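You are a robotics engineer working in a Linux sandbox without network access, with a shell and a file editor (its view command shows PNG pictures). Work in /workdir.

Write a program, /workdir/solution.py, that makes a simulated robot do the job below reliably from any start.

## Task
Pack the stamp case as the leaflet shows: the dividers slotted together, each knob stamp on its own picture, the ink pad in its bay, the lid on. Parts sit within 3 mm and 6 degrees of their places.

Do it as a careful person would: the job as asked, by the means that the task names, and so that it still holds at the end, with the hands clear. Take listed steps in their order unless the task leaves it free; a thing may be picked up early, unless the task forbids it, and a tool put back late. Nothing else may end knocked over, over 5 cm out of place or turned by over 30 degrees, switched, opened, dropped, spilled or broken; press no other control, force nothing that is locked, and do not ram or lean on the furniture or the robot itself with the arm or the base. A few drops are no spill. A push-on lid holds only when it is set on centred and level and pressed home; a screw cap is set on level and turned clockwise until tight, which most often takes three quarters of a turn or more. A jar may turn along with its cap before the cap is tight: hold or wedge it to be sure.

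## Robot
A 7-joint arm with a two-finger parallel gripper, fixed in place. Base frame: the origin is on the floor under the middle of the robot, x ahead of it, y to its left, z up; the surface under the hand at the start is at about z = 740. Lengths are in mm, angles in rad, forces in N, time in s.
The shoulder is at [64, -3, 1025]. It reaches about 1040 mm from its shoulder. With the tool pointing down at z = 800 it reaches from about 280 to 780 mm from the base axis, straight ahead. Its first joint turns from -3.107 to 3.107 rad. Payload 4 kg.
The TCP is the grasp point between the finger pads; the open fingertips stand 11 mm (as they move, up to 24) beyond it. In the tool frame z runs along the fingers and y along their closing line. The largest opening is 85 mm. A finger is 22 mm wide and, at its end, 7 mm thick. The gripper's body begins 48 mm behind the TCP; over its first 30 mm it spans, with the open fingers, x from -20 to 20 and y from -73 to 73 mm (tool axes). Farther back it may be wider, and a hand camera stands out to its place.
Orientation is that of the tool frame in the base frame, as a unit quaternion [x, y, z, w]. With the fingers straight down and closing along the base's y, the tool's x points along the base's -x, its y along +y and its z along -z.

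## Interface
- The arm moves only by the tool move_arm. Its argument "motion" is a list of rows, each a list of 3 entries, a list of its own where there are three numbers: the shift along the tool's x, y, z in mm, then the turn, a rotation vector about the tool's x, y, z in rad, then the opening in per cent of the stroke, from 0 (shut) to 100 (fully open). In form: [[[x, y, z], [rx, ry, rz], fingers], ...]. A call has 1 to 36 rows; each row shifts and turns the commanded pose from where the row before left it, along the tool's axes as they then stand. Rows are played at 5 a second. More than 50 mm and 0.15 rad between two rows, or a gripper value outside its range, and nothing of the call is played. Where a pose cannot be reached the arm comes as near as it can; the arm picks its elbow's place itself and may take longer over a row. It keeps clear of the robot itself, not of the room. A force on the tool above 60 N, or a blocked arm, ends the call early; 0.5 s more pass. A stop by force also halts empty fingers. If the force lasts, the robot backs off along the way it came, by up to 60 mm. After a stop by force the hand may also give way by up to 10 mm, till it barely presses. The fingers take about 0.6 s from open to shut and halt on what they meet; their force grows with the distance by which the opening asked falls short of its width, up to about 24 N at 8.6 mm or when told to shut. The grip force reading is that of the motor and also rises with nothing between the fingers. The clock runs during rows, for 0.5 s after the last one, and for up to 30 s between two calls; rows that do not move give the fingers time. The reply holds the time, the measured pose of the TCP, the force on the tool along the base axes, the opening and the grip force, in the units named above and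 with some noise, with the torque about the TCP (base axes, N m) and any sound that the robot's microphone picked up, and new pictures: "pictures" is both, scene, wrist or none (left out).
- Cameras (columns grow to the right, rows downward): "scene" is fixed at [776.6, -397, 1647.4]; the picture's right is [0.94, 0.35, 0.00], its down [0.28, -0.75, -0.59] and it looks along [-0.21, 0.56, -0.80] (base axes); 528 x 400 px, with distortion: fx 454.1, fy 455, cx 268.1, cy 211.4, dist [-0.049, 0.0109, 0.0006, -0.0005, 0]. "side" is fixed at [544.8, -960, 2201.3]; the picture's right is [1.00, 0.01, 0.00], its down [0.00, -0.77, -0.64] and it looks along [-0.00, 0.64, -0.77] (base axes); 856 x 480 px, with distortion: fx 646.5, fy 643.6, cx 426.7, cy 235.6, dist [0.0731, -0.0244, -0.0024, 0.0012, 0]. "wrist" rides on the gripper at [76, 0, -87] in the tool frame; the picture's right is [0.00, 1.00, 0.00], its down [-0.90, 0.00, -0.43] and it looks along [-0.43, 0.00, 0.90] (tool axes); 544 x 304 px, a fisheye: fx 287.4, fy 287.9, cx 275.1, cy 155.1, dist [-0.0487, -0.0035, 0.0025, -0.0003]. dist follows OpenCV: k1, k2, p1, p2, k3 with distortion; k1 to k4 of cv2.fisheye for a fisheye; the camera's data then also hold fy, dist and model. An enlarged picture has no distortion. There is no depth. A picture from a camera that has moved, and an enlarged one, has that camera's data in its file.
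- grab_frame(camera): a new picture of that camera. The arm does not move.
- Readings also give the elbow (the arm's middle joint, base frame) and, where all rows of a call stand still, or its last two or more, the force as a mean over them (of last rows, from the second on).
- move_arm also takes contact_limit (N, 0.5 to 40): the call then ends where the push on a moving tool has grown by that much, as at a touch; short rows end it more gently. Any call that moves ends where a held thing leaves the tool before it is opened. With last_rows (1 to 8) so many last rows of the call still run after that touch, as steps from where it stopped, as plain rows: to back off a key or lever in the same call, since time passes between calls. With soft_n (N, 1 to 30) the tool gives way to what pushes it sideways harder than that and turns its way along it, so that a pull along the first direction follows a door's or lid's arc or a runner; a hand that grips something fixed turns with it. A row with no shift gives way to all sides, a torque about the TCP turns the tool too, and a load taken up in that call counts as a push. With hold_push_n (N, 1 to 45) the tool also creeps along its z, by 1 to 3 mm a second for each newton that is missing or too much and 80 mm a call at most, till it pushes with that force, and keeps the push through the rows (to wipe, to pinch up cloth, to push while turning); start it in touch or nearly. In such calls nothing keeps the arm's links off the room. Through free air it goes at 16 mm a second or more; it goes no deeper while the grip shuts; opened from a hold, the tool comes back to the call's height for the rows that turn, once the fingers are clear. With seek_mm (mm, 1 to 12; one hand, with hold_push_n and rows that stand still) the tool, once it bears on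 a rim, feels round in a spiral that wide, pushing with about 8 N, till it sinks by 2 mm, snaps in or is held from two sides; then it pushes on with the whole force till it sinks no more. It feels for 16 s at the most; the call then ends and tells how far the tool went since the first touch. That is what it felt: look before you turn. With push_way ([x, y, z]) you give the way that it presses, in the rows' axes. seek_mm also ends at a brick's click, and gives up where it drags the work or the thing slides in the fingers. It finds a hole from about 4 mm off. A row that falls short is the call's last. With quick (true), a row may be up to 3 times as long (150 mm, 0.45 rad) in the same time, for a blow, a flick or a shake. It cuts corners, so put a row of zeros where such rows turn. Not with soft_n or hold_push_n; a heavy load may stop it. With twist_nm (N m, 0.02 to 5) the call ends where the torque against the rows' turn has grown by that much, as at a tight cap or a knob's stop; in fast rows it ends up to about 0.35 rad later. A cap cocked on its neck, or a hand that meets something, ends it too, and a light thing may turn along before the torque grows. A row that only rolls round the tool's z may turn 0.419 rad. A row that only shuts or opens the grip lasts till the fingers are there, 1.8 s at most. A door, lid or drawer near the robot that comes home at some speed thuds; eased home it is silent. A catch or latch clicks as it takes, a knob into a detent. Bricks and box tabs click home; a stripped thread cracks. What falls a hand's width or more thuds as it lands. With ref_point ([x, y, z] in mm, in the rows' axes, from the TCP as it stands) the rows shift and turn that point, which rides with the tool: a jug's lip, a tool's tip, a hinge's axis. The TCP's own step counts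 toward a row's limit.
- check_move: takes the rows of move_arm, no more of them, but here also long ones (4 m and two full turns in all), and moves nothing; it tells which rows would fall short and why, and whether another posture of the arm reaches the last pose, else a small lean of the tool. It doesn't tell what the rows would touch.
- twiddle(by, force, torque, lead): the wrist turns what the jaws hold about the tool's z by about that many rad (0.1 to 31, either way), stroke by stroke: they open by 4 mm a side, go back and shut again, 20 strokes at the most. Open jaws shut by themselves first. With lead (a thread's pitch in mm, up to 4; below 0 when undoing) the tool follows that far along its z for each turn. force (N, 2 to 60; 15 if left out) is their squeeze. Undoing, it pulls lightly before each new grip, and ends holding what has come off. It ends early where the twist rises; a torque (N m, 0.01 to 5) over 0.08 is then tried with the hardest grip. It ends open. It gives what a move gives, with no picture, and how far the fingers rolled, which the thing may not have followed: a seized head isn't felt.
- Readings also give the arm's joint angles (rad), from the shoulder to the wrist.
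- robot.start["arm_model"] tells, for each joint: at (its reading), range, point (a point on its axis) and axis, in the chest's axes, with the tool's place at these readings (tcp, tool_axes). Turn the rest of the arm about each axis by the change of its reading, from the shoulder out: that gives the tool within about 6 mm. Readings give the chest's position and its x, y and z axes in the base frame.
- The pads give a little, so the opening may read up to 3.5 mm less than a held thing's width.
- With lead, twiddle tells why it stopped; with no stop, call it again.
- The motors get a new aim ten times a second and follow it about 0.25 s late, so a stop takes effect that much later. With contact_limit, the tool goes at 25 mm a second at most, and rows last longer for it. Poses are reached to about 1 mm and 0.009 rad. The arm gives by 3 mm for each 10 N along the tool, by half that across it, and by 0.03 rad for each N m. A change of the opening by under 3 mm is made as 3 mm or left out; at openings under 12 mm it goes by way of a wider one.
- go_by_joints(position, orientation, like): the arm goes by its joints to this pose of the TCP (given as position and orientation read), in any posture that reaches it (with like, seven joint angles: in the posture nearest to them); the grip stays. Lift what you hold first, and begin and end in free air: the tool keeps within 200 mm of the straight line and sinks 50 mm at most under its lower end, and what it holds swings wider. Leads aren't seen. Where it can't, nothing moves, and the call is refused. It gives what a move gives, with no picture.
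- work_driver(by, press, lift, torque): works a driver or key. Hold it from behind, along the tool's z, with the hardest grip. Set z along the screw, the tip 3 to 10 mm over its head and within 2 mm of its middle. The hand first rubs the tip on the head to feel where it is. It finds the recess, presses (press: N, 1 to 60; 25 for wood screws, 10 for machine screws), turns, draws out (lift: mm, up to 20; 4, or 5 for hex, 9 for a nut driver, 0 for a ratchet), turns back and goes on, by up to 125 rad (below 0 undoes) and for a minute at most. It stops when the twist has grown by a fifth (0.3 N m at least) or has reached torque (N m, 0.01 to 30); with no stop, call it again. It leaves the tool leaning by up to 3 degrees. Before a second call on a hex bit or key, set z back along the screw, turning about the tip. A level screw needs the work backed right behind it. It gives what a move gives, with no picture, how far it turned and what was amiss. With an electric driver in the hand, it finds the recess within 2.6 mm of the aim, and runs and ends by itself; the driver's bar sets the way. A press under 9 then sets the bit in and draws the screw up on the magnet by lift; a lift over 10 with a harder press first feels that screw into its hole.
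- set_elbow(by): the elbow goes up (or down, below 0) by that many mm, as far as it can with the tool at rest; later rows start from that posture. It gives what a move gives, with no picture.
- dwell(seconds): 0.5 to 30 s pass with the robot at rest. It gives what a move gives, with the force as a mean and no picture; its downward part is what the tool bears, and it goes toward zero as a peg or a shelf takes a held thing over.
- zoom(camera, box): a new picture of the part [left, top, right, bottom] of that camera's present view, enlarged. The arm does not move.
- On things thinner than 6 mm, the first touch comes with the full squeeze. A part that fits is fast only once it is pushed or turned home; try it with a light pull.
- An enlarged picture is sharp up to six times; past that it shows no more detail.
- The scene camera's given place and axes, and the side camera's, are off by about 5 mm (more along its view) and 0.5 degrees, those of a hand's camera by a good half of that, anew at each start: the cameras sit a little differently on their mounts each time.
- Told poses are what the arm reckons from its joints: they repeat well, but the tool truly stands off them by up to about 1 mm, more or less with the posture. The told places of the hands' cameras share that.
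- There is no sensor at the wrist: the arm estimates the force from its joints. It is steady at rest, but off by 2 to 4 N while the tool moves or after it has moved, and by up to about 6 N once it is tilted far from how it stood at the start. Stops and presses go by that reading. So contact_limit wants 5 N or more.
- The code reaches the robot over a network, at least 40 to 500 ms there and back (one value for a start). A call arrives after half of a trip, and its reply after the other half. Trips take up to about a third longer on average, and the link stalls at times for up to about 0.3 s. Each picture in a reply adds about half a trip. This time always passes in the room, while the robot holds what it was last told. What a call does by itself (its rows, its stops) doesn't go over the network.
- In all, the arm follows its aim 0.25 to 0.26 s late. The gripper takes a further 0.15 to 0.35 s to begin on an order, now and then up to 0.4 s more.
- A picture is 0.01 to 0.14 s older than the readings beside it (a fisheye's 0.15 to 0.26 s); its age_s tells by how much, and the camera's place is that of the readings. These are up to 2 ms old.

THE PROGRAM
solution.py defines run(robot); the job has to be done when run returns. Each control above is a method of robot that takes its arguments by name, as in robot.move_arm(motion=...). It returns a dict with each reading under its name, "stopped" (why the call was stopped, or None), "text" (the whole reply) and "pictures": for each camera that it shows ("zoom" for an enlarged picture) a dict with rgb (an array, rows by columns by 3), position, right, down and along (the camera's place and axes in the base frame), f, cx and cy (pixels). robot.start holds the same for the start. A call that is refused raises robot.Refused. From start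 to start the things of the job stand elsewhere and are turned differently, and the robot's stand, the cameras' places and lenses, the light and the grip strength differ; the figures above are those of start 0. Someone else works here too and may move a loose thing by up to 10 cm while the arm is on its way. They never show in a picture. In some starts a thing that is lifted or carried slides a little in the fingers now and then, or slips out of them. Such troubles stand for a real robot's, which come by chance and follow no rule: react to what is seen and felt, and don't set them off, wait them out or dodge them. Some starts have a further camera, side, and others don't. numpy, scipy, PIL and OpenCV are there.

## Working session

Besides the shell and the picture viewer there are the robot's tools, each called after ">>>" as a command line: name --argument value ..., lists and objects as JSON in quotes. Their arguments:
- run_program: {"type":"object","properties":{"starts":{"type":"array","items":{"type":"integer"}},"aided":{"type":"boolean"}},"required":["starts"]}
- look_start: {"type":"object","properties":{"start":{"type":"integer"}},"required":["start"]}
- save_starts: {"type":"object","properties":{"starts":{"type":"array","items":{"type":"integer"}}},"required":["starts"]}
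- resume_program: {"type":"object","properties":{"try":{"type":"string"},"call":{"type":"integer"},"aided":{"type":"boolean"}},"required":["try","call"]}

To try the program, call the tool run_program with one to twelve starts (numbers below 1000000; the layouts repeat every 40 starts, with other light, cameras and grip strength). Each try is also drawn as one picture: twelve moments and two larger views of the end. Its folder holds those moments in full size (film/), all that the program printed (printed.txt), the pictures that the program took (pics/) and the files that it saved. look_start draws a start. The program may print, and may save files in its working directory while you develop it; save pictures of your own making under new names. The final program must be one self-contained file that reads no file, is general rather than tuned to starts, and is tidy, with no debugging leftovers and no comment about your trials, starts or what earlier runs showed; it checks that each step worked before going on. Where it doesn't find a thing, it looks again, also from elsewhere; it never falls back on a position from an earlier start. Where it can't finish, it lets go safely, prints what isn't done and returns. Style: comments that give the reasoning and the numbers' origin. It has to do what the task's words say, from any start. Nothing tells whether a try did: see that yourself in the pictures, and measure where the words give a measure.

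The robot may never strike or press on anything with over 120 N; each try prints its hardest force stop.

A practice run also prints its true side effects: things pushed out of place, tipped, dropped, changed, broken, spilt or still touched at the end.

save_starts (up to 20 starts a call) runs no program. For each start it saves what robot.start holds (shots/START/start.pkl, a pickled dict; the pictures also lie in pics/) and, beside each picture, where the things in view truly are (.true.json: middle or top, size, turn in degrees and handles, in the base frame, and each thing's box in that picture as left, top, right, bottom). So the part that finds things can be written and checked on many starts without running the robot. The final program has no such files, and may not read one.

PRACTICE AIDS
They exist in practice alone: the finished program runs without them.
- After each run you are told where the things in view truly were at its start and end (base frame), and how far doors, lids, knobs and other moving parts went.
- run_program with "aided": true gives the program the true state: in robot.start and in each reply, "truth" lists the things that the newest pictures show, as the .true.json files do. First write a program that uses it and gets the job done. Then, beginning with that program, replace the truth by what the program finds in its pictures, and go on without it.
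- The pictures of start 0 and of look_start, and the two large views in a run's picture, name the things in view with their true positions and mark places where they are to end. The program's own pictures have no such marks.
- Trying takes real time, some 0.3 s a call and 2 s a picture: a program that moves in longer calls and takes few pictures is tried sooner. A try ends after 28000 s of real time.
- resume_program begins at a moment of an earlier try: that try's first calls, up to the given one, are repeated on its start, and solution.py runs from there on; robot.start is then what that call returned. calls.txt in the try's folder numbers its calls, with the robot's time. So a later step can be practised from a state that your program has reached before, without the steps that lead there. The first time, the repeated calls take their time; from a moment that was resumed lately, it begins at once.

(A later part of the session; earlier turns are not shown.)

```bash
cd /workdir && sed -n 1,520p solution.py
```

```text
"""Packs the stamp case in the leaflet's order: long dividers, short dividers, the blue,
green and red stamps, the ink pad, the lid.

Everything is located with the hand camera, by fitting the parts' edges to enlarged pictures.
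Each part is looked at before it is gripped, while it is held and after it is let go.

Lengths are in mm and angles in rad. A pose is a 4 x 4 matrix; a part's own frame has its
origin in the middle of its foot, x along its length and z up. The parts' sizes were
triangulated from hand-camera pictures; the robot's figures are from its description.
"""
import collections
import functools
import itertools

import cv2
import numpy as np
from scipy import ndimage
from scipy.optimize import least_squares
from scipy.spatial.transform import Rotation

UP = np.array([0.0, 0.0, 1.0])


# ---------------------------------------------------------------------------- poses

def frame(axes, origin):
    pose = np.eye(4)
    pose[:3, :3], pose[:3, 3] = axes, origin
    return pose


def shift(x=0.0, y=0.0, z=0.0):
    return frame(np.eye(3), (x, y, z))


def turn(x=0.0, y=0.0, z=0.0):
    return frame(cv2.Rodrigues(np.array([x, y, z], float))[0], 0.0)


def nudge(six):
    """The pose made of a shift and a rotation vector."""
    return shift(*six[:3]) @ turn(*six[3:])


def inverse(pose):
    return frame(pose[:3, :3].T, -pose[:3, :3].T @ pose[:3, 3])


def between(a, b):
    """The shift and rotation vector that lead from a to b, along a's axes."""
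    step = inverse(a) @ b
    return np.r_[step[:3, 3], Rotation.from_matrix(step[:3, :3]).as_rotvec()]


def carry(pose, points):
    return np.asarray(points, float) @ pose[:3, :3].T + pose[:3, 3]


def norm(v):
    return np.linalg.norm(v, axis=-1)


def unit(v):
    return v / (norm(v)[..., None] + 1e-12)


def wrap(angle):
    return (angle + np.pi) % (2 * np.pi) - np.pi


def swing(a, b):
    """The rotation vector of the shortest turn from direction a to direction b."""
    axis = np.cross(a, b)
    return unit(axis) * np.arctan2(norm(axis), np.dot(a, b))


def tilt_of(pose):
    return np.arccos(np.clip(pose[2, 2], -1, 1))


def yaw_of(pose):
    return np.arctan2(pose[1, 0], pose[0, 0])


def apart(a, b):
    return norm(a[:3, 3] - b[:3, 3])


def raised(pose, by):
    return shift(z=by) @ pose


def upright(pose):
    return shift(*pose[:3, 3]) @ turn(z=yaw_of(pose))


HALF_TURN = turn(z=np.pi)


# ---------------------------------------------------------------------------- the kit

class Shape:
    """What a camera sees of a part: points on its edges, and boxes that block the view.

    A row of `edges` is a point, the edge's direction there, and 1 if the edge is known to be
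    brighter on its left (seen from above), else 0. A solid is (low corner, high corner).
    """

    def __init__(self, edges, solids=()):
        self.edges = np.vstack(edges)
        self.solids = list(solids)
        self.points = self.edges[:, :3]


def line(a, b, step=4.0, bright=0):
    a, b = np.array(a, float), np.array(b, float)
    count = max(2, int(norm(b - a) / step))
    points = a + (b - a) * ((np.arange(count) + 1) / (count + 1))[:, None]
    return np.c_[points, np.tile(np.r_[unit(b - a), bright], (count, 1))]


def rectangle(half_x, half_y, z, x=0.0, y=0.0, step=4.0, bright=0):
    corners = [(x + i * half_x, y + j * half_y, z)
               for i, j in ((-1, -1), (1, -1), (1, 1), (-1, 1), (-1, -1))]
    return np.vstack([line(a, b, step, bright) for a, b in zip(corners, corners[1:])])


def circle(radius, z, count=72, bright=0):
    angle = np.arange(count) * 2 * np.pi / count
    c, s, one = np.cos(angle), np.sin(angle), np.ones(count)
    return np.c_[radius * c, radius * s, z * one, -s, c, 0 * one, bright * one]


def block(half_x, half_y, low, high, x=0.0, y=0.0):
    return np.array([[x - half_x, y - half_y, low], [x + half_x, y + half_y, high]])


# The case: x points to the pad's bay, y to the blue row. The lid goes over a lip and rests on
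# a ledge. The picture card lies on the floor, under a grid of 4 x 3 cells.
CASE_HALF = (131.7, 81.75)
LIP_HALF = (125.4, 75.3)
CARD_Z, LEDGE_Z, LID_Z, RIM_Z = 5.0, 22.0, 22.5, 31.0
GRID_X, PITCH = -26.95, 46.0
BAY_X, BAY_Z = 92.35, 22.0
CELLS = np.array([(GRID_X + PITCH * (column - 1.5), PITCH * (1 - row), CARD_Z)
                  for row in range(3) for column in range(4)])
CELL_NAMES = ("sun cloud raindrop lightning clover apple spruce blossom "
              "note diamond crown arrow").split()
CELL_CHANNEL = [2] * 4 + [1] * 4 + [0] * 4      # a blue, a green and a red row, as RGB indices
# Where the centre of area of each printed picture lies, from the middle of its cell.
INK_CENTRES = CELLS + np.array([
    (0.0, 0.0, 0), (-0.1, -0.4, 0), (0.0, -1.6, 0), (0.0, 0.1, 0),
    (0.0, 0.6, 0), (0.1, -2.2, 0), (0.0, -0.7, 0), (0.0, 0.0, 0),
    (-0.7, -1.4, 0), (0.0, 0.0, 0), (0.0, -1.1, 0), (0.7, 0.0, 0)])
CASE = Shape(
    [rectangle(*LIP_HALF, RIM_Z), rectangle(*CASE_HALF, LEDGE_Z), rectangle(*CASE_HALF, 0),
     rectangle(90.65, 67.55, 29.5, x=GRID_X), rectangle(22.75, 70.5, RIM_Z, x=BAY_X)],
    [block(*CASE_HALF, 0, CARD_Z - 1), block(2.4, 75, 0, RIM_Z, x=67.2),
     block(3.3, 75, 0, RIM_Z, x=-122.1), block(5.1, 75, 0, RIM_Z, x=120.25)]
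    + [solid for side in (-1, 1) for solid in (
        block(125.4, 2.4, 0, RIM_Z, y=side * 72.9), block(92, 2, 0, 29.5, GRID_X, side * 69.75),
        block(131, 4, 0, LEDGE_Z, y=side * 77.7), block(4, 81, 0, LEDGE_Z, x=side * 127.7))])

# The dividers. The long ones have three flared slots in the top edge.
LONG, SHORT, DIVIDER_HEIGHT, DIVIDER_THICK, CHAMFER = 186.0, 140.0, 26.0, 2.5, 2.0


def divider_top(length, z=DIVIDER_HEIGHT, y=0.0, step=2.0):
    """The outline of a divider's top edge, with the short cross edges sampled densely."""
    cuts = [x + side * 2.8 for x in (-PITCH, 0, PITCH) for side in (-1, 1) if length == LONG]
    ends, half = [-length / 2] + cuts + [length / 2], DIVIDER_THICK / 2
    edges = []
    for a, b in zip(ends[::2], ends[1::2]):
        edges += [line((a, y + s, z), (b, y + s, z), step) for s in (-half, half)]
        edges += [line((x, y - half / 2, z), (x, y + half / 2, z), step / 8) for x in (a, b)]
    return np.vstack(edges)


def divider_shape(length):
    x, half = length / 2, DIVIDER_THICK / 2
    faces = [line((-x, y, 0), (x, y, 0)) for y in (-half, half)]
    faces += [line((end, y, 0), (end, y, DIVIDER_HEIGHT)) for end in (-x, x) for y in (-half, half)]
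    faces += [line((end, -half / 2, CHAMFER), (end, half / 2, CHAMFER), 0.25) for end in (-x, x)]
    return Shape([divider_top(length)] + faces, [block(x, half + 0.09, 0, DIVIDER_HEIGHT)])


# They come standing 33 mm apart in a rack, in the slots of two rails.
RACK_SLOTS = [(LONG, 66.0), (LONG, 33.0), (SHORT, 0.0), (SHORT, -33.0), (SHORT, -66.0)]
RACK_FLOOR, RAIL_Z, RACK_TOP = 4.0, 12.0, 30.0


def rack_shape(slots):
    """The rack with dividers in these slots."""
    cuts = np.sort([-75.7, 75.7] + [y + side * 1.8 for _, y in RACK_SLOTS for side in (-1, 1)])
    rails = [(7.0, (b - a) / 2, x, (a + b) / 2) for a, b in cuts.reshape(-1, 2) for x in (-48, 48)]
    return Shape([rectangle(hx, hy, RAIL_Z, x, y) for hx, hy, x, y in rails]
                 + [divider_top(length, RACK_TOP, y, 4.0) for length, y in slots],
                 [block(55, 75.7, 0, RACK_FLOOR)]
                 + [block(hx, hy, 0, RAIL_Z, x, y) for hx, hy, x, y in rails]
                 + [block(length / 2, DIVIDER_THICK / 2, RACK_FLOOR, RACK_TOP, y=y)
                    for length, y in slots])


# A stamp: a wooden foot, a neck, and a head with the picture on a white disc.
STAMP_HEIGHT, FOOT_RADIUS, HEAD_RADIUS, DISC_RADIUS = 51.0, 20.0, 12.2, 11.0
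DISC = Shape([circle(DISC_RADIUS, STAMP_HEIGHT, bright=1)])
FOOT = Shape([circle(FOOT_RADIUS, 4)])

# The ink pad: a black box with a white label and five inks; x points to the red one.
PAD_HALF, PAD_HEIGHT, INK_PITCH = (68.5, 21.0), 23.0, 23.5
PAD = Shape([rectangle(62, 17, PAD_HEIGHT, step=2.0, bright=1)]
            + [rectangle(11.0, 13.6, PAD_HEIGHT, x=k * INK_PITCH) for k in range(-2, 3)])

# The lid: a shallow box, open below, with a bar for a handle.
LID_HEIGHT, HANDLE_HALF, HANDLE_TOP = 40.0, (35.0, 6.9), 58.6
LID = Shape([rectangle(*CASE_HALF, LID_HEIGHT), rectangle(*CASE_HALF, 0),
             rectangle(*HANDLE_HALF, HANDLE_TOP), rectangle(*HANDLE_HALF, LID_HEIGHT)],
            [block(*CASE_HALF, 0, LID_HEIGHT), block(*HANDLE_HALF, LID_HEIGHT, HANDLE_TOP)])

TABLE_Z, MAT_Z = 740.0, 747.0     # the things stand on a cutting mat


# ---------------------------------------------------------------------------- pictures

def fingertip(opening):
    """How far the fingertips stand beyond the TCP: the fingers swing forward as they shut."""
    return 22.0 - 11.0 * (opening / 85.0) ** 2.5


def gripper_solids(opening):
    """Pads, finger backs, links and body as boxes in the tool frame."""
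    tip, gap = fingertip(opening), opening / 2
    solids = [block(20, 40, -80, -48), block(40, 40, -150, -70)]
    for side in (-1, 1):
        solids += [block(12, 4, tip - 40, tip + 1, y=side * (gap + 3.7)),
                   block(8, 7, tip - 60, tip - 3, y=side * (gap + 7)),
                   block(18, 23, -60, tip - 42, y=side * (0.8 * gap + 25))]
    return solids


def hidden(points, eye, solids):
    """Which points have one of the boxes between them and the eye (all in one frame)."""
    blocked = np.zeros(len(points), bool)
    way = eye - points + 1e-9
    for low, high in solids:
        # Boxes are shrunk a little, so that they don't hide their own edges.
        a, b = (low + 0.1 - points) / way, (high - 0.1 - points) / way
        enter, leave = np.minimum(a, b).max(1), np.maximum(a, b).min(1)
        blocked |= (enter < leave) & (leave > 0) & (enter < 1)
    return blocked


def camera_pose(picture):
    axes = np.column_stack([picture[key] for key in ("right", "down", "along")])
    return frame(Rotation.from_matrix(axes).as_matrix(), picture["position"])


class View:
    """An enlarged (so undistorted) picture, with the hand's place when it was taken."""

    def __init__(self, picture, mount, tool, opening):
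        self.rgb = np.asarray(picture["rgb"], np.float32)
        self.size = np.array(self.rgb.shape[1::-1])
        self.f = picture["f"]
        self.centre = np.array([picture["cx"], picture["cy"]])
        self.told = camera_pose(picture)
        self.tool = tool
        self.screens = [(tool, gripper_solids(opening))]
        self.remount(mount)

    def remount(self, mount):
        """Corrects the camera's told place by the error of its mount."""
        self.pose = self.told @ mount
        self.eye = self.pose[:3, 3]

    def project(self, points):
        local = (points - self.eye) @ self.pose[:3, :3]
        return self.centre + self.f * local[..., :2] / np.maximum(local[..., 2:], 1.0)

    def rays(self, pixels):
        flat = (np.asarray(pixels, float) - self.centre) / self.f
        return unit(np.concatenate([flat, np.ones_like(flat[..., :1])], -1) @ self.pose[:3, :3].T)

    def on_level(self, pixels, z):
        rays = self.rays(pixels)
        return self.eye + rays * (z - self.eye[2]) / np.minimum(rays[..., 2:], -0.05)

    def sample(self, pixels):
        pixels = np.asarray(pixels, np.float32)
        return cv2.remap(self.rgb, pixels[..., 0], pixels[..., 1], cv2.INTER_LINEAR,
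                         borderMode=cv2.BORDER_REPLICATE)

    def colours(self, points):
        return self.sample(self.project(points)[None])[0]

    def sees(self, points):
        """Which points are in the picture, and not behind the gripper or what it holds."""
        pixels = self.project(points)
        seen = ((pixels > 3) & (pixels < self.size - 4)).all(1)
        for pose, solids in self.screens:
            seen &= ~hidden(carry(inverse(pose), points), carry(inverse(pose), self.eye), solids)
        return seen

    def flat(self, pose, half, step):
        """The xy plane of a pose, seen square on: columns run along x and rows along y."""
        count = int(round(half / step))
        plane = (inverse(self.pose) @ pose @ shift(-count * step, -count * step))[:3, [0, 1, 3]]
        lens = np.array([[self.f, 0, self.centre[0]], [0, self.f, self.centre[1]], [0, 0, 1]])
        return cv2.warpPerspective(
            self.rgb, lens @ plane @ np.diag([step, step, 1.0]), (2 * count + 1,) * 2,
            flags=cv2.INTER_LINEAR | cv2.WARP_INVERSE_MAP)


# ---------------------------------------------------------------------------- edge fitting

EDGE_FLOOR = 0.025      # least change of colour per pixel, as a share of brightness: above grain


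class EdgeScan:
    """How strongly the picture changes across each visible edge point of a shape."""

    def __init__(self, view, shape, pose, reach):
        seen = view.sees(carry(pose, shape.points))
        seen &= ~hidden(shape.points, carry(inverse(pose), view.eye), shape.solids)
        self.index = np.flatnonzero(seen)
        if not seen.any():
            return
        local, way, bright = np.split(shape.edges[seen], [3, 6], axis=1)
        pixels = view.project(carry(pose, local))
        along = unit(view.project(carry(pose, local + 0.1 * way)) - pixels)
        left = along[:, ::-1] * [1, -1]
        # Pixels by which each point moves across its edge for each of the pose's six changes.
        self.slope = np.column_stack([
            ((view.project(carry(pose @ nudge(change), local)) - pixels) * left).sum(1) / 1e-4
            for change in np.eye(6) * 1e-4])
        self.scale = view.f / np.median(carry(inverse(view.pose) @ pose, local)[:, 2])
        count = int(2 * max(reach * self.scale, 2.0)) + 5
        self.offsets = np.arange(-count, count + 1) * 0.5
        across = pixels[:, None] + self.offsets[:, None] * left[:, None]
        colour = np.mean([view.sample(across + k * along[:, None]) for k in np.arange(-1.5, 2)], 0)
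        change = 2 * ndimage.gaussian_filter1d(colour, 1.4, axis=1, order=1, mode="nearest")
        self.change = norm(change) * ((bright == 0) | (change.sum(2) > 0))
        self.strength = self.change / (norm(colour) + 40)

    def nearest(self, reach):
        """For each point, the offset in pixels to the likeliest edge; NaN where there is none."""
        before, here, after = self.change[:, :-2], self.change[:, 1:-1], self.change[:, 2:]
        strength, offsets = self.strength[:, 1:-1], self.offsets[1:-1]
        merit = ((here >= before) & (here > after) & (strength > EDGE_FLOOR)) * np.sqrt(strength)
        merit = merit * np.exp(-(offsets / max(reach * self.scale, 2.0)) ** 2)
        best = np.arange(len(merit)), merit.argmax(1)
        bend = np.minimum(before[best] - 2 * here[best] + after[best], -1e-6)
        summit = offsets[best[1]] + 0.25 * (before[best] - after[best]) / bend
        return np.where(merit[best] > 0, summit, np.nan)


def scan_edges(views, shape, pose, reach):
    scans = [EdgeScan(view, shape, pose, reach) for view in views]
    return [scan for scan in scans if len(scan.index)]


def slide_to_edges(views, shape, pose, reach, lengthwise=1.0):
    """Tries all shifts and turns in the shape's plane up to `reach` (along its x, up to the share
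    `lengthwise` of that). Parallel edges would trap a fit that only went downhill."""
    steps = np.linspace(-reach, reach, 2 * int(min(reach / 0.5, 12)) + 1)
    lever = max(norm(shape.points[:, :2]).max(), 40.0)
    tries = np.array([(lengthwise * x, y, 0, 0, 0, a / lever)
                      for x in steps for y in steps for a in steps[::2] * 0.7], np.float32)
    merit = -1e-3 * norm(tries)
    for scan in scan_edges(views, shape, pose, 2 * reach):
        worth = ndimage.gaussian_filter1d(np.minimum(scan.strength, 0.1), 0.6 * scan.scale, axis=1)
        for slope, row in zip(scan.slope, worth):
            merit += np.interp(tries @ slope, scan.offsets, row)
    return pose @ nudge(tries[merit.argmax()])


# How far a fit may stray from its first guess: x, y, z and the turns about them.
LEVEL = np.array([10, 10, 2, 0.002, 0.002, 0.1])
FREE = np.array([10, 10, 10, 0.2, 0.2, 0.2])


def fit(views, shape, guess, freedom=FREE, reach=1.5):
    """Moves a shape until its edges lie on those in the pictures.

    Returns the pose and the share of its visible edge points that have found an edge.
    """
    pose, share = guess, 0.0
    for narrowing in (1.0, 0.7, 0.5, 0.35, 0.35):
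        scans = scan_edges(views, shape, pose, reach)
        if sum(len(scan.index) for scan in scans) < min(0.15 * len(shape.points), 50):
            return pose, 0.0
        slope = np.vstack([scan.slope for scan in scans])
        offset = np.concatenate([scan.nearest(reach * narrowing) for scan in scans])
        offset = np.nan_to_num(offset, nan=1e3)
        slack = np.concatenate([np.full(len(scan.index), max(0.6, 0.5 * reach * narrowing
                                                             * scan.scale)) for scan in scans])
        step, strayed = np.zeros(6), between(guess, pose)
        for _ in range(6):
            # Points on one edge err together, so about ten of them count as one measurement.
            weight = 0.1 / slack ** 2 / (1 + ((offset - slope @ step) / slack) ** 2 / 2) ** 2
            step = np.linalg.solve((slope.T * weight) @ slope + np.diag(freedom ** -2.0),
                                   (slope.T * weight) @ offset - strayed / freedom ** 2)
        pose = pose @ nudge(step)
        share = np.mean(np.abs(offset - slope @ step) < 1.5 * slack)
    return pose, share


# ---------------------------------------------------------------------------- searching

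def segments(image):
    """The straight edges in a grey picture, each as its two end pixels."""
    found = cv2.createLineSegmentDetector().detect(np.uint8(image))[0]
    return np.zeros((0, 2, 2)) if found is None else found.reshape(-1, 2, 2)


def straight_directions(view, z):
    """The commonest directions of straight edges on a level, as yaws within a quarter turn."""
    ends = view.on_level(segments(view.rgb.mean(2)), z)
    way = (ends[:, 1] - ends[:, 0])[view.sees(ends.mean(1))]
    fourfold, weight = 4 * np.arctan2(way[:, 1], way[:, 0]), np.clip(norm(way) - 15, 0, 150)
    yaws = []
    while len(yaws) < 6 and weight.sum() > 40:
        close = np.abs(wrap(fourfold[:, None] - fourfold)) < 0.1
        group = close[(close @ weight).argmax()]
        yaws.append(np.angle(np.sum((weight * np.exp(1j * fourfold))[group])) / 4)
        weight = weight * ~group
    return yaws


def search_outline(view, shape, foot_z, height):
    """Rough poses, the best first, at which the shape's edges at that height match the picture."""
    step = 1.5
    edges = shape.edges[np.abs(shape.points[:, 2] - height) < 2]
    corners = view.on_level(view.size * np.array([(0, 0), (1, 0), (0, .7), (1, .7)]), foot_z)
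    middle = view.on_level(view.size * [0.5, 0.4], foot_z + height)
    count = int(min(norm(corners - middle).max(), 480) / step)
    cells = np.round(edges[:, :2] / step).astype(int)
    span = np.abs(cells).max(0)
    stencils = np.zeros((2, 2 * span[1] + 1, 2 * span[0] + 1), np.float32)
    np.add.at(stencils, (np.int_(np.abs(edges[:, 3]) > 0.5), *(cells + span).T[::-1]), 1)
    found = []
    for yaw in straight_directions(view, foot_z + height):
        plane = shift(*middle) @ turn(z=yaw)
        image = np.log(cv2.GaussianBlur(view.flat(plane, count * step, step), (0, 0), 0.7) + 20)
        dx, dy = (norm(cv2.Sobel(image, -1, *order)) / 8 for order in ((1, 0), (0, 1)))
        maps = [cv2.blur(cv2.dilate(np.clip((a - 2 * b) / 0.08, 0, 1), np.ones((3, 3))), (3, 3))
                for a, b in ((dx, dy), (dy, dx))]
        for quarter in range(4):
            merit = sum(cv2.filter2D(maps[(k + quarter) % 2], -1,
                                     np.rot90(stencils[k], -quarter).copy(),
                                     borderType=cv2.BORDER_CONSTANT) for k in (0, 1))
            _, best, _, spot = cv2.minMaxLoc(merit)
            place = plane @ shift(*(np.array(spot) - count) * step, -height)
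            found.append((best / len(edges), place @ turn(z=quarter * np.pi / 2)))
    return sorted(found, key=lambda item: -item[0])


def search(views, shape, height, check=None):
    """Poses, the best first, at which the pictures show the shape standing level on the mat.

    `check(view, pose)` may turn a match down (None) or put it the right way round.
    """
    rough = sorted(((merit, view, pose) for view in views
                    for merit, pose in search_outline(view, shape, MAT_Z, height)[:4]),
                   key=lambda item: -item[0])
    found = []
    for merit, view, pose in rough[:16]:
        pose, share = fit([view], shape, slide_to_edges([view], shape, pose, 3), LEVEL, reach=2.5)
        pose = check(view, pose) if check else pose
        if merit * share > 0.3 and pose is not None:
            found.append((merit * share, pose))
    return distinct(found)


def distinct(found, count=3, gap=6.0):
    """The best few of some (merit, pose) pairs, as poses that differ by more than `gap` mm."""
    poses = []
    for _, pose in sorted(found, key=lambda item: -item[0]):
        if all(np.linalg.norm((pose - other) * [25, 0, 25, 1]) > gap for other in poses):
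            poses.append(pose)
        if len(poses) == count:
            break
    return poses


def purity(colours):
    """For red, green and blue: the log of that channel over the stronger of the other two."""
    logs = np.log(colours + 6.0)
    return logs - np.maximum(np.roll(logs, 1, -1), np.roll(logs, 2, -1))


def check_pad(view, pose):
    """The pad has blue ink at one end, green beside it and red at the other end."""
    for way_round in (pose, pose @ HALF_TURN):
        inks = carry(way_round, [(k * INK_PITCH, 0, PAD_HEIGHT) for k in (2, -1, -2)])
        if np.diag(purity(view.colours(inks))).min() > 0.1:
            return way_round
    return None


def check_lid(view, pose):
    """The lid is plain reddish wood, darker than its handle; the case has the same outline."""
    spots = carry(pose, [(0, 0, HANDLE_TOP)] + [(x, y, LID_HEIGHT) for x in range(-100, 101, 25)
                                               for y in (-55, -30, 30, 55)])
    seen, colours = view.sees(spots), view.colours(spots)
    if not seen[0] or seen.sum() < 10:
        return None
    top = colours[seen][1:]
    darker = np.median(top[:, 1]) < 0.9 * colours[0, 1]
    return pose if darker and np.percentile(purity(top)[:, 0], 20) > 0.1 else None


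def check_case(view, pose):
    """The card in the case is paler, in blue above all, than the wood of the bay."""
    card = carry(pose, CELLS + [14, 14, 0])
    bay = carry(pose, [(BAY_X, y, BAY_Z) for y in range(-50, 51, 10)])
    blue = [np.median(c[:, 2] / (c[:, 0] + 1)) for c in map(view.colours, (card, bay))]
    return pose if blue[0] > 1.12 * blue[1] else None
```

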